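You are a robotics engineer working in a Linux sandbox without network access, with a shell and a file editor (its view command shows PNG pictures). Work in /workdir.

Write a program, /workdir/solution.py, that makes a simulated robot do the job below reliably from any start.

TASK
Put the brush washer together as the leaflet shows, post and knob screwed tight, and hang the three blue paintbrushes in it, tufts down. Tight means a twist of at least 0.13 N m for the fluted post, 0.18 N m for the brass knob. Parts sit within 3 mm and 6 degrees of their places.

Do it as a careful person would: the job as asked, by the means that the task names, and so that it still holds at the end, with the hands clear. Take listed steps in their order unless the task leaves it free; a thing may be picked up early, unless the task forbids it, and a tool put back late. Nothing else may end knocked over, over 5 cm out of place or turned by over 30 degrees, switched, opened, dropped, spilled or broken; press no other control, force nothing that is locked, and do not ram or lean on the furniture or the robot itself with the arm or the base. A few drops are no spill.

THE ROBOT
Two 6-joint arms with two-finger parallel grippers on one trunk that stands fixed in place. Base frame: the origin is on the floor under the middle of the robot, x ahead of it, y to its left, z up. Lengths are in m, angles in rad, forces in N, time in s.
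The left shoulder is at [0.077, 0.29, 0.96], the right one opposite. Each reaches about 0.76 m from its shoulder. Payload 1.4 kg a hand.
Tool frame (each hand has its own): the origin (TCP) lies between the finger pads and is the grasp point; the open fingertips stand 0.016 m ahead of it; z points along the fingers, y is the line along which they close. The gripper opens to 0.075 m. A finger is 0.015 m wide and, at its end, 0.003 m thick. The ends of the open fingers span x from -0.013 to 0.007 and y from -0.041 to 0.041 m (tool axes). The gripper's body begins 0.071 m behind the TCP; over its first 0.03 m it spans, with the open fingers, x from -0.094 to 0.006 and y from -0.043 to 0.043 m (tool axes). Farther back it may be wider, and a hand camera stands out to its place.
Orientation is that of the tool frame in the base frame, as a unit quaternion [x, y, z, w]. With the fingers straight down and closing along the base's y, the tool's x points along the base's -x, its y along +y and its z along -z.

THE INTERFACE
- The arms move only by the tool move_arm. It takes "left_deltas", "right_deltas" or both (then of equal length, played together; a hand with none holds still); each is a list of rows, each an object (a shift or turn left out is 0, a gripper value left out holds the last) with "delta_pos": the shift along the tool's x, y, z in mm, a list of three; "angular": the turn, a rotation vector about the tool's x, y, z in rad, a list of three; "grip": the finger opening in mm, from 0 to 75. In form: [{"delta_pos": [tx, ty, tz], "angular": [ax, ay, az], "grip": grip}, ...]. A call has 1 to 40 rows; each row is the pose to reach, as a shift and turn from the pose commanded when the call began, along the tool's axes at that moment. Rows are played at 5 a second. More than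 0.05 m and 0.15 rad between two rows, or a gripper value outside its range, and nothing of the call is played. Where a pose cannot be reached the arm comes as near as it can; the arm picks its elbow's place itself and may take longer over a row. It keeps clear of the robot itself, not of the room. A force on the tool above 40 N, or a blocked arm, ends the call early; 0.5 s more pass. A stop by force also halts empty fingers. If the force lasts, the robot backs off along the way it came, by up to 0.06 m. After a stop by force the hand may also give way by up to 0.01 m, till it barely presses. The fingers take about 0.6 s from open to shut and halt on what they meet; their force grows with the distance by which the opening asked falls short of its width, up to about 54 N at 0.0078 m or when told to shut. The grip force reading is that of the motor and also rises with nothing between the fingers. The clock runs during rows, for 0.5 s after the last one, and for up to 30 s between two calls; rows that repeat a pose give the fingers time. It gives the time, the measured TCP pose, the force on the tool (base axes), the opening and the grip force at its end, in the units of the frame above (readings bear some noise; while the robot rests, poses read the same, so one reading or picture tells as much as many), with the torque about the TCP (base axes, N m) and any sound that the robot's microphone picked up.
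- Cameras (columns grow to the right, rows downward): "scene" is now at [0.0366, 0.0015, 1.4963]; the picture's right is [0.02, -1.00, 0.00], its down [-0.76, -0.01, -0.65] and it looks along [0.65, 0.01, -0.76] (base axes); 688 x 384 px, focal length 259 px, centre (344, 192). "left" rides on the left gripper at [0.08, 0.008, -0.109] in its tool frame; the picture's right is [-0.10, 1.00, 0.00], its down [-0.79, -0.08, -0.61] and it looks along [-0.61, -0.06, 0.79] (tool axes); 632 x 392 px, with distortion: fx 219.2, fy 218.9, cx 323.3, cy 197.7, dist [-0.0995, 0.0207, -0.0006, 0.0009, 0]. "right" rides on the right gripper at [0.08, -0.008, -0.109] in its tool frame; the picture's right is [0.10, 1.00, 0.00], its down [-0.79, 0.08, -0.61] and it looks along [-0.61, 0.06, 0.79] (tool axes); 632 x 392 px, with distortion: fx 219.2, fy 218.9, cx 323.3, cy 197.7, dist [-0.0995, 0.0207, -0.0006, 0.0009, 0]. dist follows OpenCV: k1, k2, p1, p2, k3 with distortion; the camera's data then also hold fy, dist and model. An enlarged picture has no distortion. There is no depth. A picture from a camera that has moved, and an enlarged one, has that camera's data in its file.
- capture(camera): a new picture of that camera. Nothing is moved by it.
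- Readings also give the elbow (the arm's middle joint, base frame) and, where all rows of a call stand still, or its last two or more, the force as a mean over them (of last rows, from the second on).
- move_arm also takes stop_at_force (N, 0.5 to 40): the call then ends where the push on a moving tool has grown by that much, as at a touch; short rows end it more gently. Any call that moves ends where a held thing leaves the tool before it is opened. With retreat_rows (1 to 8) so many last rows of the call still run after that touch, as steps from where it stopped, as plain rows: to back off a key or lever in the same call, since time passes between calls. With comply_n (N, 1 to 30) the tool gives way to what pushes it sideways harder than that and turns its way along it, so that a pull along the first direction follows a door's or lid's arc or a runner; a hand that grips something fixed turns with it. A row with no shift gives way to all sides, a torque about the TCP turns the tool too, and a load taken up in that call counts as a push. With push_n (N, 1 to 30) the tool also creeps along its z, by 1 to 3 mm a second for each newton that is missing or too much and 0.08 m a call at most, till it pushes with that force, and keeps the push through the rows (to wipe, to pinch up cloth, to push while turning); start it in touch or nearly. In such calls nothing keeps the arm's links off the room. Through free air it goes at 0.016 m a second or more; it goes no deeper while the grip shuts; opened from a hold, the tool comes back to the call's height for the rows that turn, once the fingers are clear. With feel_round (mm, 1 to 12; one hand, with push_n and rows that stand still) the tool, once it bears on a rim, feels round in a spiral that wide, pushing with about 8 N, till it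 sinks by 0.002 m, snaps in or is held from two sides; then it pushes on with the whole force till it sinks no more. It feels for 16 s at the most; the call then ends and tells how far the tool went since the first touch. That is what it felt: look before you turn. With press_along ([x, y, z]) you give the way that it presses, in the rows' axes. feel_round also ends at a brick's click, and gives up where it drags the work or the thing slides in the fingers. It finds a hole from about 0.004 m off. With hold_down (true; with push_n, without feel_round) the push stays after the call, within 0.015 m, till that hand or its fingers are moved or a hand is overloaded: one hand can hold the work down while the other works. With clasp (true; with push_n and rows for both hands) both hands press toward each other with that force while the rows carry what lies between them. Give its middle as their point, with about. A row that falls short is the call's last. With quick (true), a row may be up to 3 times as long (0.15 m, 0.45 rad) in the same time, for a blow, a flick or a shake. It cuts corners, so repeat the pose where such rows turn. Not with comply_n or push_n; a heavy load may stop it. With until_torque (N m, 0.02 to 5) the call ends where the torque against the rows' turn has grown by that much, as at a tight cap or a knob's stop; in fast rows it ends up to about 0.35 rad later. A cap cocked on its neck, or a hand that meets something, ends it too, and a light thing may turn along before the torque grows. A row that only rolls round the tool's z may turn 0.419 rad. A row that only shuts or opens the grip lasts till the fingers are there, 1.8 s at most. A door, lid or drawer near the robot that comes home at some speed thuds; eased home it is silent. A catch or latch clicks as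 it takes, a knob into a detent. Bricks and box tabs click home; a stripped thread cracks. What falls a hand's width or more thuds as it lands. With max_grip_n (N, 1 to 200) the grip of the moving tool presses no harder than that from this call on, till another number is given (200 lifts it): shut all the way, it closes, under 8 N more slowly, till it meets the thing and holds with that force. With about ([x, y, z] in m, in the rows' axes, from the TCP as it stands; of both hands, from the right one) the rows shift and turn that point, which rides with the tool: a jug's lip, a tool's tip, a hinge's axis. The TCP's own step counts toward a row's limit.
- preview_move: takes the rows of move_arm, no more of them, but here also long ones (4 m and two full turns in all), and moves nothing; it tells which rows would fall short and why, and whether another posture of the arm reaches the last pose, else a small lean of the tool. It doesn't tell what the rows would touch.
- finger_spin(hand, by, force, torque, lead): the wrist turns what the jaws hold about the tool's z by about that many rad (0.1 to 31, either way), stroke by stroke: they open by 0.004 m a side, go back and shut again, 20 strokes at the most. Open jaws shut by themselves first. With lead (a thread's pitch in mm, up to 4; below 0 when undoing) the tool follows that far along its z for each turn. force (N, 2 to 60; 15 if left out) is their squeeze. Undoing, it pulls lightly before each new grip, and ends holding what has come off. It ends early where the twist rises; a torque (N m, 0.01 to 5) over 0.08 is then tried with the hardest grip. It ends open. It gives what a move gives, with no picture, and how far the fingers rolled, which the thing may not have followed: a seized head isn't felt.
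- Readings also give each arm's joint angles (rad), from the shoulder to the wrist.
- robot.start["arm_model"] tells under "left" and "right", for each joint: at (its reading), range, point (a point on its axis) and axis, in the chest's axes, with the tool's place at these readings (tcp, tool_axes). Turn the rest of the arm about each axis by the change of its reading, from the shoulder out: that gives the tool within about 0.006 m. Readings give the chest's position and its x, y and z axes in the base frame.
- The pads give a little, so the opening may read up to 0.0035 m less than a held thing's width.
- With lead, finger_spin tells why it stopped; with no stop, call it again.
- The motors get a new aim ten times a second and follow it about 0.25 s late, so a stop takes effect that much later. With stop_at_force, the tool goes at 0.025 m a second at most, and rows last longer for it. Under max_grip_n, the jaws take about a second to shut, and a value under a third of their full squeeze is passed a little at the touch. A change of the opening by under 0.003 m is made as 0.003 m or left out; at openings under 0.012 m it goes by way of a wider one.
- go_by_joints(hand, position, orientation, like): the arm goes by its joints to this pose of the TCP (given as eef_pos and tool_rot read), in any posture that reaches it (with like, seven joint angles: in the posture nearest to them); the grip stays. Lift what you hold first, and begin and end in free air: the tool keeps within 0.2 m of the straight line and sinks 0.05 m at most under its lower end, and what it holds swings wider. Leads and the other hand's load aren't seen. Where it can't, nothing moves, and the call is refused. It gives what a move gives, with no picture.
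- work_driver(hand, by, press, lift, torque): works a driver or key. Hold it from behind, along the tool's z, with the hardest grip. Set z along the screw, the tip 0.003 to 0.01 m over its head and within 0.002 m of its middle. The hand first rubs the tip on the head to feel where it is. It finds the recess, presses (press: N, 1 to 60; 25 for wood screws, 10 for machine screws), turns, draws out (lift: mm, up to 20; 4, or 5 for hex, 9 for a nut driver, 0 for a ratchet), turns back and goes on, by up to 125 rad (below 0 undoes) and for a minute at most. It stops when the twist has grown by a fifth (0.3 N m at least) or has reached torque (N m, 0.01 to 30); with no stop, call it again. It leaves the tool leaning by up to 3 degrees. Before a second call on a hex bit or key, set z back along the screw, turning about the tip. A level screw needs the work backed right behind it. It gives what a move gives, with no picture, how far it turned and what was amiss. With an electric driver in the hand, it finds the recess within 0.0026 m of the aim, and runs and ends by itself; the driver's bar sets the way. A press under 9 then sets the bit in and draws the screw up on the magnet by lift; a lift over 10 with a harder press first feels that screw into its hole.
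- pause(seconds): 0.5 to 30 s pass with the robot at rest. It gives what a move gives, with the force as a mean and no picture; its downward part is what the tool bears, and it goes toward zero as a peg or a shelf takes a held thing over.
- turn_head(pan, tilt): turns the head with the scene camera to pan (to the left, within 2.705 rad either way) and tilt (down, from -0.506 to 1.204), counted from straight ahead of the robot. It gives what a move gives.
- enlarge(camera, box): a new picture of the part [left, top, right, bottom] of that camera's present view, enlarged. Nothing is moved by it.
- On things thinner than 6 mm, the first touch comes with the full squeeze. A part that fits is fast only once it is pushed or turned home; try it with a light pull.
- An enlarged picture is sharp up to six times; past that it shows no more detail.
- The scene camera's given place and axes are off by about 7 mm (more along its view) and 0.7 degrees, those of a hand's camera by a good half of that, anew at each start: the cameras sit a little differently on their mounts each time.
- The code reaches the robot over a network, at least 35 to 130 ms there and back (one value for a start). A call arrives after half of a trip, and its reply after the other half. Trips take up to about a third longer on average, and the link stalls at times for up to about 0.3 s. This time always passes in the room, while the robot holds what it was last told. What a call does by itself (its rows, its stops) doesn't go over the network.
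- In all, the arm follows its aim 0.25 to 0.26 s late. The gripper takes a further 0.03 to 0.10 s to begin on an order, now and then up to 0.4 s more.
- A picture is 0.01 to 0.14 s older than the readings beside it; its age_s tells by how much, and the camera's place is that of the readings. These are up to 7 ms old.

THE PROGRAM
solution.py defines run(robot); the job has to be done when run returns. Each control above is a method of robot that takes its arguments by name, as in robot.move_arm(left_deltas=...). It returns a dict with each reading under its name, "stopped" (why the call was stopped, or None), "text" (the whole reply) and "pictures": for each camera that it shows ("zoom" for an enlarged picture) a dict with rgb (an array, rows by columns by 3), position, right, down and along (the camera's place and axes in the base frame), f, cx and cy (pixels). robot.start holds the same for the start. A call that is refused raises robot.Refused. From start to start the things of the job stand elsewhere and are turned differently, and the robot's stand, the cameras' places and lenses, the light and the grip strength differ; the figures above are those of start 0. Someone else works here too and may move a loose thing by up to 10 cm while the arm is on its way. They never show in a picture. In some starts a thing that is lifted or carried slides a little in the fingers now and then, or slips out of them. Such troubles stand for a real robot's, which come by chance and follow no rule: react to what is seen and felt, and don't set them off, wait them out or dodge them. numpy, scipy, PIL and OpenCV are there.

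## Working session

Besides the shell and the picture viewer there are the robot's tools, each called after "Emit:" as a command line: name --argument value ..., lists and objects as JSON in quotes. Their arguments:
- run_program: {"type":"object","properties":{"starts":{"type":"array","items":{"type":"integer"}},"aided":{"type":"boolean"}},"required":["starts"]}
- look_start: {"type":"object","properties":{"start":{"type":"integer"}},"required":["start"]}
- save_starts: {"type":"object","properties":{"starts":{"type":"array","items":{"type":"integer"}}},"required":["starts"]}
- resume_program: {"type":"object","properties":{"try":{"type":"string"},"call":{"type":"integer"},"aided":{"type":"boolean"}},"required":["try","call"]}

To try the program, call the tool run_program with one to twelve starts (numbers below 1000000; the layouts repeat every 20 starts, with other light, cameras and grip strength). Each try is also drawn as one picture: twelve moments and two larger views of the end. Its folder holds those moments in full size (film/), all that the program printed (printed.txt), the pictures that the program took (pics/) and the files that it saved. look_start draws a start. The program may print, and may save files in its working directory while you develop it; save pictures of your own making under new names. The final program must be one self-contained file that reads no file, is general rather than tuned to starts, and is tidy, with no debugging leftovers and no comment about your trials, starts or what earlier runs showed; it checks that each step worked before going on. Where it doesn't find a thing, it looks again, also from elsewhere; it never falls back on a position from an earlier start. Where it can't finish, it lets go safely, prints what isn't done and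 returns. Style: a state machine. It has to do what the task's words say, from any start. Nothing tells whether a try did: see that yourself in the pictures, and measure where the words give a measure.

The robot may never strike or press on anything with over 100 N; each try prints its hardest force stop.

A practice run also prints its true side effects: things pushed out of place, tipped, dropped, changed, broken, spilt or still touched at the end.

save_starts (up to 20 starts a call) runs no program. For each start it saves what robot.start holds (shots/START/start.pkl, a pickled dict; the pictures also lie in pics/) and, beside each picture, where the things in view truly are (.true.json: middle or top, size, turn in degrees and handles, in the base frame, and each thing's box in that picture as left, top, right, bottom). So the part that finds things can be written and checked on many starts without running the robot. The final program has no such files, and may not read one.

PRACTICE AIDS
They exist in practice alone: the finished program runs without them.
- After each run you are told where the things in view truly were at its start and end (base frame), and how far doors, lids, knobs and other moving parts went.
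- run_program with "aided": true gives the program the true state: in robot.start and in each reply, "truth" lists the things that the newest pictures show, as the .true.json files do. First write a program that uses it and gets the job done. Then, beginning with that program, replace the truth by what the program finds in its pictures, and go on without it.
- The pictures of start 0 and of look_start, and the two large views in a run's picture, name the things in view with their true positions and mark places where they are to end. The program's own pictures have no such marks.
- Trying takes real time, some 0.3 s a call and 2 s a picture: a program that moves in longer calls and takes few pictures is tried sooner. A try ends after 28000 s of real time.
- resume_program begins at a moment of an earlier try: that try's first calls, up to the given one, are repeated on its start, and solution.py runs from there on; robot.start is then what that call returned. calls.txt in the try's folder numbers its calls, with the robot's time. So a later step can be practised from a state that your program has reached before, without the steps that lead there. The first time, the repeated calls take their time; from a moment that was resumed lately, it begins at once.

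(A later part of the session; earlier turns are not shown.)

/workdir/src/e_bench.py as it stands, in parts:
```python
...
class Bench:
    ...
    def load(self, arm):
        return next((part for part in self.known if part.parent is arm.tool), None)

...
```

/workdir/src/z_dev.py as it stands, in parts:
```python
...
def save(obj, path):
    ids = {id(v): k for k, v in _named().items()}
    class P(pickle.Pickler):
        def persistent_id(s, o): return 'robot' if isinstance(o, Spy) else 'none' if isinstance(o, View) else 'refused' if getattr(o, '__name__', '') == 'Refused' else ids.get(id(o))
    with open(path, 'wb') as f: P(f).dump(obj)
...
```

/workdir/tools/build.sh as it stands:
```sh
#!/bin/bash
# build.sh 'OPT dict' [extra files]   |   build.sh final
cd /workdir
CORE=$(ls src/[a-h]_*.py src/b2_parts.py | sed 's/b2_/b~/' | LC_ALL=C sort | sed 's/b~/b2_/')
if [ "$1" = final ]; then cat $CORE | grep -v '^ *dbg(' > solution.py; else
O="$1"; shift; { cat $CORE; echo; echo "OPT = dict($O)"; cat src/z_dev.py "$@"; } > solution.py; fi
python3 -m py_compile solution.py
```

```bash
cd /workdir; ls runs/024_start202/film | tail -5; python3 -c "
from PIL import Image
im=Image.open('runs/024_start202/film.png'); print(im.size)
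w,h=im.size; im.crop((0,int(h*0.55),w,h)).save('/tmp/end202.png')"; python3 -c "
import json,glob
f=sorted(glob.glob('/workdir/shots/*/pics/*scene*.true.json'))[0]; d=json.load(open(f)); print(f); print(json.dumps(d)[:1800])"
```

```text
07_937s.png
08_1170s.png
09_1366s.png
10_1592s.png
11_1777s.png
(1280, 1000)
/workdir/shots/0/pics/000_scene.true.json
{"time_s": 0.0, "things": [{"name": "washer sieve", "centre": [0.397, 0.174, 0.753], "size": [0.094, 0.094, 0.023], "yaw": -80.0, "tilt": 0, "foot_top_z": [0.742, 0.765], "box": [278, 245, 307, 275]}, {"name": "brush holder disc", "centre": [0.542, 0.194, 0.752], "size": [0.089, 0.089, 0.021], "yaw": -6.0, "tilt": 0, "foot_top_z": [0.742, 0.763]}, {"name": "blue paintbrush", "centre": [0.509, -0.215, 0.758], "size": [0.016, 0.016, 0.171], "yaw": -90.0, "tilt": 90, "foot_top_z": [0.75, 0.766], "box": [407, 206, 417, 250]}, {"name": "blue paintbrush", "centre": [0.509, -0.29, 0.758], "size": [0.016, 0.016, 0.171], "yaw": -90.0, "tilt": 90, "foot_top_z": [0.75, 0.766], "box": [429, 206, 441, 250]}, {"name": "blue paintbrush", "centre": [0.509, -0.365, 0.758], "size": [0.016, 0.016, 0.171], "yaw": -90.0, "tilt": 90, "foot_top_z": [0.75, 0.766], "box": [450, 207, 465, 251]}, {"name": "fluted post", "centre": [0.44, 0.265, 0.787], "size": [0.02, 0.02, 0.091], "yaw": -90.0, "tilt": 0, "foot_top_z": [0.742, 0.833]}, {"name": "brass knob", "centre": [0.489, 0.34, 0.75], "size": [0.028, 0.028, 0.016], "yaw": 50.0, "tilt": 0, "foot_top_z": [0.742, 0.758], "box": [240, 228, 250, 237]}, {"name": "brush washer board", "centre": [0.49, -0.045, 0.744], "size": [0.86, 0.33, 0.028], "yaw": -90.0, "tilt": 0, "foot_top_z": [0.73, 0.758], "box": [216, 196, 510, 286]}, {"name": "washer pot", "centre": [0.52, -0.045, 0.767], "size": [0.117, 0.117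, 0.051], "yaw": -90.0, "tilt": 0, "foot_top_z": [0.742, 0.793], "box": [343, 205, 379, 241]}]}
```

View /tmp/end202.png

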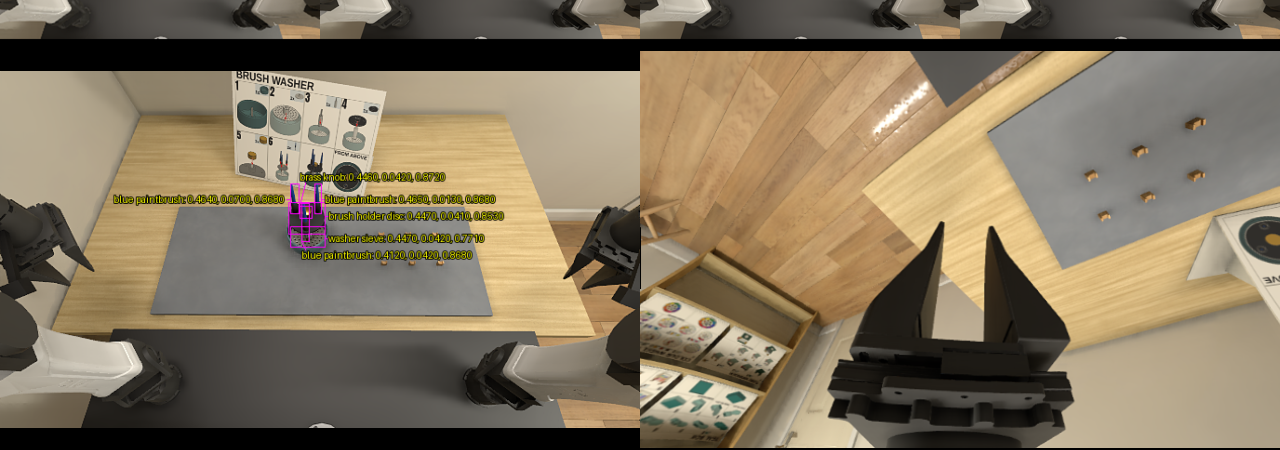

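```bash
cd /workdir; cp -r src old/src_f; tools/build.sh final; python3 tools/lint.py; wc -l solution.py; grep -n 'dbg\|OPT\|truth\|open(' solution.py; awk 'length>120' solution.py | head; cp solution.py old/final_v2.py
```

```text
unused arg edges eye
1713 solution.py
```

Emit:
run_program --starts '[400,401,402,403,404,405,406,407,408,409]'

```text
start 400: the program ran to its end; ended at 1397 s after 780 calls; force stops 0; side effects: none; picture: runs/032_start400/film.png
truly, at the start (base frame, m): washer sieve middle [0.397, 0.174, 0.753], turned -80.0 degrees; brush holder disc middle [0.542, 0.194, 0.752], turned -6.0 degrees; blue paintbrush middle [0.509, -0.215, 0.758], turned -90.0 degrees; blue paintbrush middle [0.509, -0.29, 0.758], turned -90.0 degrees; blue paintbrush middle [0.509, -0.365, 0.758], turned -90.0 degrees; fluted post middle [0.44, 0.265, 0.787], turned -90.0 degrees; brass knob middle [0.489, 0.34, 0.75], turned 50.0 degrees
truly, at the end (base frame, m): washer sieve middle [0.519, -0.047, 0.771], turned -110.0 degrees; brush holder disc middle [0.518, -0.047, 0.853], turned -75.0 degrees; blue paintbrush middle [0.542, -0.071, 0.868], turned -36.0 degrees; blue paintbrush middle [0.485, -0.055, 0.868], turned -124.0 degrees; blue paintbrush middle [0.526, -0.013, 0.868], turned -116.0 degrees; fluted post middle [0.518, -0.046, 0.828], turned -117.0 degrees; brass knob middle [0.518, -0.046, 0.872], turned 21.0 degrees
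The post is tightened with 0.35 N m.
The knob is tightened with 0.36 N m.
The brush washer is put together and the brushes hang in it.

start 401: the program ran to its end; ended at 1350 s after 776 calls; force stops 0; side effects: none; picture: runs/032_start401/film.png
truly, at the start (base frame, m): washer sieve middle [0.365, 0.074, 0.753], turned 89.0 degrees; brush holder disc middle [0.592, 0.252, 0.752], turned 144.0 degrees; blue paintbrush middle [0.46, -0.265, 0.758], turned -90.0 degrees; blue paintbrush middle [0.46, -0.34, 0.758], turned -90.0 degrees; blue paintbrush middle [0.46, -0.415, 0.758], turned -90.0 degrees; fluted post middle [0.39, 0.215, 0.787], turned -90.0 degrees; brass knob middle [0.454, 0.228, 0.75], turned -80.0 degrees
truly, at the end (base frame, m): washer sieve middle [0.47, -0.093, 0.771], turned 59.0 degrees; brush holder disc middle [0.47, -0.094, 0.853], turned 45.0 degrees; blue paintbrush middle [0.438, -0.103, 0.868], turned -48.0 degrees; blue paintbrush middle [0.494, -0.116, 0.868], turned -68.0 degrees; blue paintbrush middle [0.477, -0.061, 0.868], turned -118.0 degrees; fluted post middle [0.47, -0.094, 0.828], turned -114.0 degrees; brass knob middle [0.47, -0.094, 0.872], turned -112.0 degrees
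The post is tightened with 0.31 N m.
Setback: the disc is not where it was
The knob is tightened with 0.34 N m.
The brush washer is put together and the brushes hang in it.

start 402: the program ran to its end; ended at 1328 s after 738 calls; force stops 0; side effects: none; picture: runs/032_start402/film.png
truly, at the start (base frame, m): washer sieve middle [0.293, -0.088, 0.753], turned -173.0 degrees; brush holder disc middle [0.451, 0.155, 0.752], turned 150.0 degrees; blue paintbrush middle [0.409, -0.165, 0.758], turned -90.0 degrees; blue paintbrush middle [0.409, -0.24, 0.758], turned -90.0 degrees; blue paintbrush middle [0.409, -0.315, 0.758], turned -90.0 degrees; fluted post middle [0.34, 0.315, 0.787], turned -90.0 degrees; brass knob middle [0.366, 0.375, 0.75], turned -175.0 degrees; washer pot middle [0.42, 0.005, 0.767], turned -90.0 degrees; brush washer board middle [0.39, 0.005, 0.744], turned -90.0 degrees
truly, at the end (base frame, m): washer sieve middle [0.423, 0.005, 0.771], turned -180.0 degrees; brush holder disc middle [0.423, 0.005, 0.853], turned 52.0 degrees; blue paintbrush middle [0.427, 0.039, 0.868], turned -115.0 degrees; blue paintbrush middle [0.448, -0.015, 0.868], turned -55.0 degrees; blue paintbrush middle [0.392, -0.009, 0.868], turned -87.0 degrees; fluted post middle [0.422, 0.006, 0.828], turned -124.0 degrees; brass knob middle [0.422, 0.006, 0.872], turned 150.0 degrees
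The post is tightened with 0.29 N m.
The knob is tightened with 0.34 N m.
The brush washer is put together and the brushes hang in it.

start 403: the program ran to its end; ended at 1310 s after 716 calls; force stops 0; side effects: none; picture: runs/032_start403/film.png
truly, at the start (base frame, m): washer sieve middle [0.336, 0.276, 0.753], turned 74.0 degrees; brush holder disc middle [0.539, 0.225, 0.752], turned 60.0 degrees; blue paintbrush middle [0.459, -0.115, 0.758], turned -90.0 degrees; blue paintbrush middle [0.459, -0.19, 0.758], turned -90.0 degrees; blue paintbrush middle [0.459, -0.265, 0.758], turned -90.0 degrees; fluted post middle [0.39, 0.365, 0.787], turned -90.0 degrees; brass knob middle [0.435, 0.31, 0.75], turned 125.0 degrees; washer pot middle [0.47, 0.055, 0.767], turned -90.0 degrees; brush washer board middle [0.44, 0.055, 0.744], turned -90.0 degrees
truly, at the end (base frame, m): washer sieve middle [0.472, 0.055, 0.771], turned 39.0 degrees; brush holder disc middle [0.472, 0.055, 0.853], turned 52.0 degrees; blue paintbrush middle [0.497, 0.034, 0.868], turned -44.0 degrees; blue paintbrush middle [0.44, 0.043, 0.868], turned -95.0 degrees; blue paintbrush middle [0.477, 0.089, 0.868], turned -105.0 degrees; fluted post middle [0.472, 0.055, 0.828], turned -112.0 degrees; brass knob middle [0.472, 0.055, 0.872], turned 98.0 degrees
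The post is tightened with 0.37 N m.
The knob is tightened with 0.34 N m.
The brush washer is put together and the brushes hang in it.

start 404: the program ran to its end; ended at 1442 s after 811 calls; force stops 0; side effects: none; picture: runs/032_start404/film.png
truly, at the start (base frame, m): washer sieve middle [0.31, 0.147, 0.753], turned -144.0 degrees; brush holder disc middle [0.445, 0.205, 0.752], turned 168.0 degrees; blue paintbrush middle [0.36, -0.165, 0.758], turned -90.0 degrees; blue paintbrush middle [0.36, -0.24, 0.758], turned -90.0 degrees; blue paintbrush middle [0.36, -0.315, 0.758], turned -90.0 degrees; fluted post middle [0.29, 0.315, 0.787], turned -90.0 degrees; brass knob middle [0.215, 0.343, 0.75], turned 67.0 degrees; washer pot middle [0.37, 0.005, 0.767], turned -90.0 degrees; brush washer board middle [0.34, 0.005, 0.744], turned -90.0 degrees; brush washer leaflet middle [0.656, 0.078, 0.863], turned -88.0 degrees
truly, at the end (base frame, m): washer sieve middle [0.37, 0.009, 0.771], turned -169.0 degrees; brush holder disc middle [0.37, 0.008, 0.853], turned 55.0 degrees; blue paintbrush middle [0.34, -0.007, 0.868], turned -60.0 degrees; blue paintbrush middle [0.397, -0.01, 0.868], turned -49.0 degrees; blue paintbrush middle [0.372, 0.042, 0.868], turned -110.0 degrees; fluted post middle [0.369, 0.009, 0.828], turned 179.0 degrees; brass knob middle [0.369, 0.009, 0.872], turned 10.0 degrees
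The post is tightened with 0.28 N m.
Setback: the left arm stopped in row 7 (left hand): the held thing left the tool; the commanded pose is now the measured one
Setback: the disc is not where it was
Setback: the left arm stopped in row 17 (left hand): the held thing left the tool; the commanded pose is now the measured one
Setback: the right arm has no clear way
The knob is tightened with 0.34 N m.
The brush washer is put together and the brushes hang in it.

start 405: the program ran to its end; ended at 1345 s after 702 calls; force stops 0; side effects: none; picture: runs/032_start405/film.png
truly, at the start (base frame, m): washer sieve middle [0.231, -0.018, 0.753], turned -171.0 degrees; brush holder disc middle [0.485, 0.274, 0.752], turned 169.0 degrees; blue paintbrush middle [0.359, -0.215, 0.758], turned -90.0 degrees; blue paintbrush middle [0.359, -0.29, 0.758], turned -90.0 degrees; blue paintbrush middle [0.359, -0.365, 0.758], turned -90.0 degrees; fluted post middle [0.29, 0.265, 0.787], turned -90.0 degrees; brass knob middle [0.29, 0.363, 0.75], turned 159.0 degrees; washer pot middle [0.37, -0.045, 0.767], turned -90.0 degrees; brush washer board middle [0.34, -0.045, 0.744], turned -90.0 degrees; brush washer leaflet middle [0.667, -0.067, 0.863], turned -84.0 degrees
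truly, at the end (base frame, m): washer sieve middle [0.373, -0.045, 0.771], turned -148.0 degrees; brush holder disc middle [0.372, -0.046, 0.853], turned 56.0 degrees; blue paintbrush middle [0.341, -0.061, 0.868], turned -35.0 degrees; blue paintbrush middle [0.401, -0.064, 0.868], turned -46.0 degrees; blue paintbrush middle [0.373, -0.011, 0.868], turned -106.0 degrees; fluted post middle [0.372, -0.045, 0.828], turned -85.0 degrees; brass knob middle [0.372, -0.045, 0.872], turned 66.0 degrees
The post is tightened with 0.34 N m.
The knob is tightened with 0.34 N m.
The brush washer is put together and the brushes hang in it.

start 406: the program ran to its end; ended at 1298 s after 750 calls; force stops 0; side effects: none; picture: runs/032_start406/film.png
truly, at the start (base frame, m): washer sieve middle [0.257, 0.21, 0.753], turned -7.0 degrees; brush holder disc middle [0.419, 0.275, 0.752], turned -179.0 degrees; blue paintbrush middle [0.36, -0.115, 0.758], turned -90.0 degrees; blue paintbrush middle [0.36, -0.19, 0.758], turned -90.0 degrees; blue paintbrush middle [0.36, -0.265, 0.758], turned -90.0 degrees; fluted post middle [0.29, 0.365, 0.787], turned -90.0 degrees; brass knob middle [0.389, 0.465, 0.75], turned 140.0 degrees; washer pot middle [0.37, 0.055, 0.767], turned -90.0 degrees; brush washer board middle [0.34, 0.055, 0.744], turned -90.0 degrees; brush washer leaflet middle [0.645, 0.103, 0.863], turned -89.0 degrees
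truly, at the end (base frame, m): washer sieve middle [0.367, 0.055, 0.771], turned -38.0 degrees; brush holder disc middle [0.367, 0.056, 0.853], turned 178.0 degrees; blue paintbrush middle [0.369, 0.089, 0.868], turned -106.0 degrees; blue paintbrush middle [0.338, 0.039, 0.868], turned -56.0 degrees; blue paintbrush middle [0.396, 0.038, 0.868], turned -55.0 degrees; fluted post middle [0.367, 0.056, 0.828], turned -172.0 degrees; brass knob middle [0.367, 0.056, 0.872], turned 93.0 degrees
The post is tightened with 0.27 N m.
The knob is tightened with 0.34 N m.
The brush washer is put together and the brushes hang in it.

start 407: the program ran to its end; ended at 1360 s after 750 calls; force stops 0; side effects: none; picture: runs/032_start407/film.png
truly, at the start (base frame, m): washer sieve middle [0.253, 0.295, 0.753], turned -56.0 degrees; brush holder disc middle [0.429, 0.302, 0.752], turned 45.0 degrees; blue paintbrush middle [0.359, -0.065, 0.758], turned -90.0 degrees; blue paintbrush middle [0.359, -0.14, 0.758], turned -90.0 degrees; blue paintbrush middle [0.359, -0.215, 0.758], turned -90.0 degrees; fluted post middle [0.29, 0.415, 0.787], turned -90.0 degrees; brass knob middle [0.389, 0.45, 0.75], turned -144.0 degrees; washer pot middle [0.37, 0.105, 0.767], turned -90.0 degrees; brush washer board middle [0.34, 0.105, 0.744], turned -90.0 degrees; brush washer leaflet middle [0.634, 0.198, 0.863], turned -88.0 degrees
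truly, at the end (base frame, m): washer sieve middle [0.37, 0.105, 0.771], turned -41.0 degrees; brush holder disc middle [0.37, 0.105, 0.853], turned -50.0 degrees; blue paintbrush middle [0.345, 0.082, 0.868], turned -57.0 degrees; blue paintbrush middle [0.403, 0.093, 0.868], turned -32.0 degrees; blue paintbrush middle [0.363, 0.139, 0.868], turned -92.0 degrees; fluted post middle [0.37, 0.105, 0.828], turned -169.0 degrees; brass knob middle [0.37, 0.105, 0.872], turned -172.0 degrees; washer pot middle [0.37, 0.105, 0.767], turned -93.0 degrees; brush washer board middle [0.34, 0.105, 0.744], turned -90.0 degrees
Setback: the sieve is not where it was
Setback: the left arm fell short
The post is tightened with 0.33 N m.
The knob is tightened with 0.34 N m.
The brush washer is put together and the brushes hang in it.

start 408: the program ran to its end; ended at 1283 s after 695 calls; force stops 0; side effects: none; picture: runs/032_start408/film.png
truly, at the start (base frame, m): washer sieve middle [0.248, 0.112, 0.753], turned 95.0 degrees; brush holder disc middle [0.458, 0.077, 0.752], turned -22.0 degrees; blue paintbrush middle [0.36, -0.265, 0.758], turned -90.0 degrees; blue paintbrush middle [0.36, -0.34, 0.758], turned -90.0 degrees; blue paintbrush middle [0.36, -0.415, 0.758], turned -90.0 degrees; fluted post middle [0.29, 0.215, 0.787], turned -90.0 degrees; brass knob middle [0.47, 0.284, 0.75], turned -34.0 degrees; washer pot middle [0.37, -0.095, 0.767], turned -90.0 degrees; brush washer board middle [0.34, -0.095, 0.744], turned -90.0 degrees; brush washer leaflet middle [0.649, -0.136, 0.863], turned -92.0 degrees
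truly, at the end (base frame, m): washer sieve middle [0.37, -0.094, 0.771], turned 50.0 degrees; brush holder disc middle [0.37, -0.094, 0.853], turned -76.0 degrees; blue paintbrush middle [0.338, -0.103, 0.868], turned -11.0 degrees; blue paintbrush middle [0.379, -0.06, 0.868], turned -120.0 degrees; blue paintbrush middle [0.395, -0.118, 0.868], turned -61.0 degrees; fluted post middle [0.37, -0.094, 0.828], turned -83.0 degrees; brass knob middle [0.37, -0.094, 0.872], turned -80.0 degrees; washer pot middle [0.37, -0.094, 0.767], turned -95.0 degrees; brush washer board middle [0.34, -0.095, 0.744], turned -90.0 degrees
The post is tightened with 0.35 N m.
The knob is tightened with 0.33 N m.
The brush washer is put together and the brushes hang in it.

start 409: the program ran to its end; ended at 1329 s after 762 calls; force stops 0; side effects: none; picture: runs/032_start409/film.png
truly, at the start (base frame, m): washer sieve middle [0.341, 0.172, 0.753], turned 99.0 degrees; brush holder disc middle [0.515, 0.305, 0.752], turned -90.0 degrees; blue paintbrush middle [0.459, -0.065, 0.758], turned -90.0 degrees; blue paintbrush middle [0.459, -0.14, 0.758], turned -90.0 degrees; blue paintbrush middle [0.459, -0.215, 0.758], turned -90.0 degrees; fluted post middle [0.39, 0.415, 0.787], turned -90.0 degrees; brass knob middle [0.307, 0.395, 0.75], turned 126.0 degrees
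truly, at the end (base frame, m): washer sieve middle [0.471, 0.102, 0.771], turned 84.0 degrees; brush holder disc middle [0.471, 0.102, 0.853], turned 173.0 degrees; blue paintbrush middle [0.44, 0.09, 0.868], turned -101.0 degrees; blue paintbrush middle [0.498, 0.082, 0.868], turned -51.0 degrees; blue paintbrush middle [0.475, 0.136, 0.868], turned -110.0 degrees; fluted post middle [0.471, 0.102, 0.828], turned -113.0 degrees; brass knob middle [0.471, 0.102, 0.872], turned 60.0 degrees
The post is tightened with 0.34 N m.
The knob is tightened with 0.35 N m.
The brush washer is put together and the brushes hang in it.
```

```bash
cd /workdir; ls runs/032_start404; head -c 900 runs/032_start404/calls.txt; echo; for d in runs/02[36]_* runs/031_*; do s=${d##*start}; grep 'tighten [0-9]' $d/dbg.txt | head -1 | sed 's/  */ /g' | awk -v s=$s '{printf "%02d %s ", s%20, s; print}' | sed 's/\[[0-9]* [0-9]*s\] tighten//' | cut -c1-330; done | sort
```

```text
calls.txt
film
film.png
pics
printed.txt
solution.py
1 3.9 s move_arm
2 7.7 s move_arm
3 8.8 s turn_head
4 8.9 s capture
5 11.4 s capture
6 11.5 s enlarge
7 11.6 s enlarge
8 11.7 s enlarge
9 11.8 s enlarge
10 11.8 s enlarge
11 11.9 s enlarge
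12 34.0 s move_arm
13 34.0 s capture
14 34.2 s enlarge
15 34.3 s capture
16 37.7 s move_arm
17 37.8 s capture
18 43.4 s move_arm
19 43.5 s capture
20 47.3 s move_arm
21 51.7 s move_arm
22 51.8 s capture
23 51.9 s enlarge
24 52.0 s capture
25 55.4 s move_arm
26 55.5 s capture
27 60.9 s move_arm
28 61.0 s capture
29 64.8 s move_arm
30 67.2 s move_arm
31 74.1 s move_arm
32 74.2 s capture
33 74.4 s enlarge
34 76.5 s move_arm
35 76.5 s capture
36 78.2 s move_arm
37 79.5 s move_arm
38 80.5 s move_arm
39 81.5 s move_arm
40 82.5 s move_arm
41 83.7 s move_arm
42 85.0 s move_arm
43 86.8 s move_arm
44 88.6 s move_arm
45 88.7 s capture
46 89.0 s enlarge
47 92.9 s move_arm
48 101.0 s move_arm
49 101.0 s capture
50 
00 20  42.568 [0. 0. 0.03 0.07 0.17 0.1 0.19 0.38 0.25 0.33 0.35 0.31 0.3 0.28 0.28 0.24 0.28 0.26 0.21 0.17 0.14 0.16 0.09 0.1 0.02 0.11 0.14 0.13 0.17 0.22 0.29 0.34 0.39] [ 1.5 0.6 19.1] [(0.519, -0.045, 0.767, -91.0, 0)] [(0.519, -0.045, 0.828, -104.0, 0)]
00 320  41.205 [0. 0. 0. 0.05 0.13 0.19 0.18 0.14 0.26 0.23 0.23 0.23 0.19 0.2 0.16 0.25 0.12 0.13 0.09 0.15 0.29 0.32 0.28 0.23 0.23 0.31 0.36 0.39] [ 0.3 -0.2 18.3] [(0.521, -0.046, 0.767, -90.0, 0)] [(0.521, -0.046, 0.828, -39.0, 0)]
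01 321  41.22 [ 0. 0. -0.02 0.04 0.08 0.08 0.09 0.17 0.16 0.22 0.21 0.26 0.28 0.31 0.32 0.33 0.29 0.27 0.3 0.23 0.24 0.23 0.18 0.17 0.16 0.17 0.13 0.09 0.11 0.08 0.05 0.08 0.16
03 23  42.872 [ 0. 0. -0.03 0.1 0.22 0.26 0.3 0.24 0.35 0.51] [-2.3 0.2 18.8] [(0.47, 0.055, 0.767, -89.0, 0)] [(0.47, 0.055, 0.828, -96.0, 0)]
03 323  43.193 [0. 0. 0.07 0.12 0.21 0.25 0.32 0.3 0.32 0.32 0.38] [-0.1 -0.7 19.7] [(0.472, 0.055, 0.767, -89.0, 0)] [(0.472, 0.055, 0.828, -97.0, 0)]
04 24  41.52 [0. 0. 0.01 0.1 0.12 0.18 0.11 0.11 0.04 0.09 0.08 0.13 0.13 0.15 0.22 0.26 0.26 0.3 0.31 0.3 0.33 0.32 0.35] [ 0.5 -2.4 18.7] [(0.369, 0.007, 0.767, -91.0, 0)] [(0.369, 0.007, 0.828, -162.0, 0)]
04 304  41.155 [0. 0. 0. 0.08 0.13 0.18 0.21 0.18 0.14 0.08 0.16 0.1 0.15 0.19 0.19 0.18 0.22 0.23 0.29 0.27 0.34 0.36 0.36] [ 0.3 -2.7 16.8] [(0.369, 0.007, 0.767, -91.0, 0)] [(0.369, 0.007, 0.828, -162.0, 0)]
04 324  41.497 [ 0. 0. -0.02 0.03 0.04 0.09 0.1 0.11 0.13 0.2 0.22 0.2 0.24 0.27 0.35 0.34 0.34] [ 0.3 -1.3 18.1] [(0.37, 0.005, 0.767, -90.0, 0)] [(0.37, 0.005, 0.828, -64.0, 0)]
05 305  41.186 [0. 0. 0.04 0.03 0.06 0.23 0.23 0.08 0.17 0.1 0.14 0.15 0.23 0.22 0.25 0.26 0.26 0.33 0.36 0.33] [-0.5 -0.1 20.2] [(0.372, -0.043, 0.767, -93.0, 0)] [(0.372, -0.043, 0.828, -75.0, 0)]
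06 326  41.39 [0. 0. 0.06 0.05 0.12 0.15 0.18 0.21 0.26 0.28 0.24 0.29 0.25 0.24 0.27 0.22 0.22 0.18 0.14 0.16 0.14 0.13 0.1 0.07 0.12 0.16 0.18 0.25 0.26 0.31 0.34 0.35] [ 0. 0.1 18.5] [(0.37, 0.055, 0.767, -91.0, 0)] [(0.37, 0.055, 0.828, -161.0, 0)]
07 327  41.484 [ 0. 0. 0.01 0.09 0.12 0.14 0.19 0.22 0.27 0.27 0.28 0.23 0.17 0.19 0.09 0.1 0.16 0.12 0.05 0.04 0.02 -0.04 0.06 0.08 0.15 0.17 0.18 0.23 0.28 0.25 0.35 0.33 0.27
08 28  41.015 [ 0. 0. -0.02 0.03 0.08 0.12 0.14 0.17 0.21 0.22 0.21 0.23 0.37 0.29 0.3 0.29 0.27 0.33 0.35 0.38] [ 0.1 -1.4 20. ] [(0.37, -0.094, 0.767, -91.0, 0)] [(0.37, -0.094, 0.828, -68.0, 0)]
08 308  41.0 [0. 0. 0.06 0.1 0.14 0.14 0.17 0.23 0.28 0.34 0.33 0.38] [-1.2 -1.6 18.7] [(0.371, -0.095, 0.767, -90.0, 0)] [(0.371, -0.095, 0.828, -67.0, 0)]
09 29  41.236 [ 0. 0. -0.03 0.02 0. 0.05 0.09 0.1 0.14 0.24 0.14 0.15 0.22 0.19 0.25 0.29 0.28 0.27 0.31 0.27 0.17 0.18 0.19 0.15 0.16 0.14 0.11 0.16 0.05 0.04 0.02 0.04 0.17
09 329  41.345 [0. 0. 0.04 0.12 0.15 0.24 0.25 0.26 0.31 0.29 0.27 0.27 0.24 0.19 0.22 0.21 0.06 0.17 0.1 0.06 0.05 0.06 0.05 0.1 0.15 0.2 0.17 0.21 0.23 0.27 0.33 0.29 0.31 0.28 0.24 0.27 0.21 0.2 0.2
10 310  41.376 [ 0. 0. -0.02 0.04 0.21 0.1 0.12 0.15 0.15 0.17 0.17 0.24 0.26 0.22 0.32 0.33 0.38] [ 1.7 -1.3 17.8] [(0.469, -0.045, 0.767, -90.0, 0)] [(0.469, -0.045, 0.828, -107.0, 0)]
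10 330  41.0 [ 0. 0. -0.01 0.23 0.08 0.12 0.13 0.12 0.2 0.16 0.18 0.2 0.25 0.23 0.3 0.29 0.34 0.36 0.35] [ 0.2 0.1 18.8] [(0.469, -0.044, 0.767, -91.0, 0)] [(0.469, -0.044, 0.828, -109.0, 0)]
11 311  41.376 [0. 0. 0.01 0.05 0.15 0.12 0.15 0.23 0.18 0.19 0.16 0.14 0.1 0.11 0.08 0.11 0.15 0.16 0.22 0.26 0.33 0.34 0.33] [-0.2 -1. 18.3] [(0.371, 0.105, 0.767, -91.0, 0)] [(0.371, 0.105, 0.828, -147.0, 0)]
11 51  41.185 [0. 0. 0. 0.08 0.19 0.15 0.16 0.17 0.17 0.17 0.17 0.13 0.08 0.17 0.18 0.18 0.23 0.25 0.28 0.29 0.34 0.35 0.39] [-0.2 -1. 18.6] [(0.371, 0.105, 0.767, -91.0, 0)] [(0.371, 0.105, 0.828, -147.0, 0)]
12 312  41.549 [0. 0. 0.03 0.11 0.12 0.18 0.19 0.26 0.2 0.28 0.29 0.33 0.29 0.29 0.42] [-1.1 -1.3 16.5] [(0.421, 0.055, 0.767, -90.0, 0)] [(0.421, 0.055, 0.828, -105.0, 0)]
12 32  41.174 [0. 0. 0.02 0.06 0.1 0.14 0.12 0.2 0.21 0.21 0.31 0.34 0.31 0.33 0.32 0.29 0.28 0.28 0.24 0.22 0.17 0.14 0.17 0.14 0.08 0.07 0.13 0.16 0.18 0.23 0.3 0.33 0.39] [ 0.3 -0.5 17.9] [(0.421, 0.055, 0.767, -90.0, 0)] [(0.421, 0.055, 0.828, -107.0, 0)]
13 313  41.428 [ 0. 0. -0.04 0.01 0.01 0.09 0.11 0.17 0.21 0.23 0.24 0.28 0.25 0.27 0.31 0.32 0.27 0.51] [-2.1 -2. 17.2] [(0.468, -0.096, 0.767, -89.0, 0)] [(0.468, -0.096, 0.828, -113.0, 0)]
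13 333  41.118 [0. 0. 0. 0.02 0.09 0.13 0.2 0.18 0.31 0.22 0.23 0.24 0.25 0.31 0.35 0.35] [-1.6 -1.6 18.9] [(0.469, -0.095, 0.767, -88.0, 0)] [(0.469, -0.095, 0.828, -110.0, 0)]
14 314  42.446 [ 0. 0. -0.04 0.12 0.06 0.08 0.17 0.16 0.18 0.22 0.26 0.24 0.26 0.29 0.28 0.24 0.38 0.49] [-1.1 -0.5 18.8] [(0.519, 0.005, 0.767, -91.0, 0)] [(0.519, 0.005, 0.828, -99.0, 0)]
14 334  42.368 [ 0. 0. -0.02 0.04 0.08 0.11 0.1 0.14 0.21 0.18 0.24 0.24 0.29 0.3 0.37 0.38] [-0.9 -0.6 19.5] [(0.52, 0.005, 0.767, -90.0, 0)] [(0.52, 0.005, 0.828, -97.0, 0)]
14 34  41.0 [0. 0. 0.05 0.25 0.18 0.14 0.12 0.23 0.25 0.2 0.35 0.37 0.5 ] [-1.6 -1.8 18.7] [(0.521, 0.005, 0.767, -90.0, 0)] [(0.521, 0.005, 0.828, -95.0, 0)]
15 55  41.0 [ 0. 0. -0.01 0.03 0.12 0.08 0.14 0.07 0.04 0.03 0.04 0.05 0.03 0.09 0.1 0.16 0.2 0.2 0.2 0.27 0.24 0.29 0.27 0.31 0.24 0.21 0.2 0.21 0.24 0.32 0.15 0.17 0.09
16 316  41.629 [0. 0. 0.04 0.07 0.14 0.13 0.11 0.3 0.24 0.24 0.26 0.28 0.27 0.25 0.24 0.21 0.16 0.17 0.16 0.13 0.06 0.13 0.05 0.02 0.09 0.12 0.15 0.18 0.21 0.26 0.44 0.32] [-0.8 -1.2 16.8] [(0.42, 0.106, 0.767, -91.0, 0)] [(0.42, 0.106, 0.828, -93.0, 0)]
17 317  41.276 [ 0. 0. -0.04 0. 0.04 0.07 0.1 0.14 0.13 0.06 0.16 0.19 0.22 0.21 0.26 0.31 0.29 0.31 0.28 0.22 0.23 0.24 0.22 0.19 0.17 0.15 0.14 0.14 0.06 0.02 0.01 0. 0.05
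17 37  41.243 [ 0. 0. 0.03 -0.03 0.04 0.16 0.09 0.09 0.12 0.16 0.31 0.19 0.23 0.25 0.17 0.27 0.25 0.3 0.24 0.3 0.25 0.24 0.21 0.22 0.21 0.16 0.18 0.12 0.12 0.09 0.04 0.03 0.04
18 318  41.773 [ 0. 0. 0.07 0.07 0.11 0.18 0.23 0.22 0.3 0.26 0.3 0.26 0.29 0.29 0.3 0.24 0.24 0.18 0.18 0.15 -0.04 0.09 0.1 -0.07 0.11 0.14 0.12 0.18 0.23 0.3 0.31 0.35 0.32
18 38  41.385 [ 0. 0. 0.04 0.19 0.11 0.19 0.15 0.18 0.27 0.24 0.23 0.2 0.12 0.11 0.14 0.06 0.05 0.06 0.03 -0.03 0. -0.01 0.02 0.11 0.12 0.21 0.23 0.28 0.3 0.29 0.28 0.26 0.24
19 319  41.068 [0. 0. 0.05 0.06 0.1 0.17 0.14 0.18 0.26 0.27 0.32 0.37 0.33] [ 0.4 -1.1 18. ] [(0.47, 0.105, 0.767, -90.0, 0)] [(0.47, 0.105, 0.828, -92.0, 0)]
19 39  41.535 [0. 0. 0.02 0.1 0.16 0.12 0.17 0.21 0.23 0.3 0.26 0.28 0.28 0.28 0.24 0.26 0.21 0.2 0.19 0.27 0.15 0.03 0.04 0.05 0.04 0.12 0.12 0.12 0.22 0.23 0.28 0.29 0.31 0.33 0.3 0.29 0.27 0.25 0.22
```

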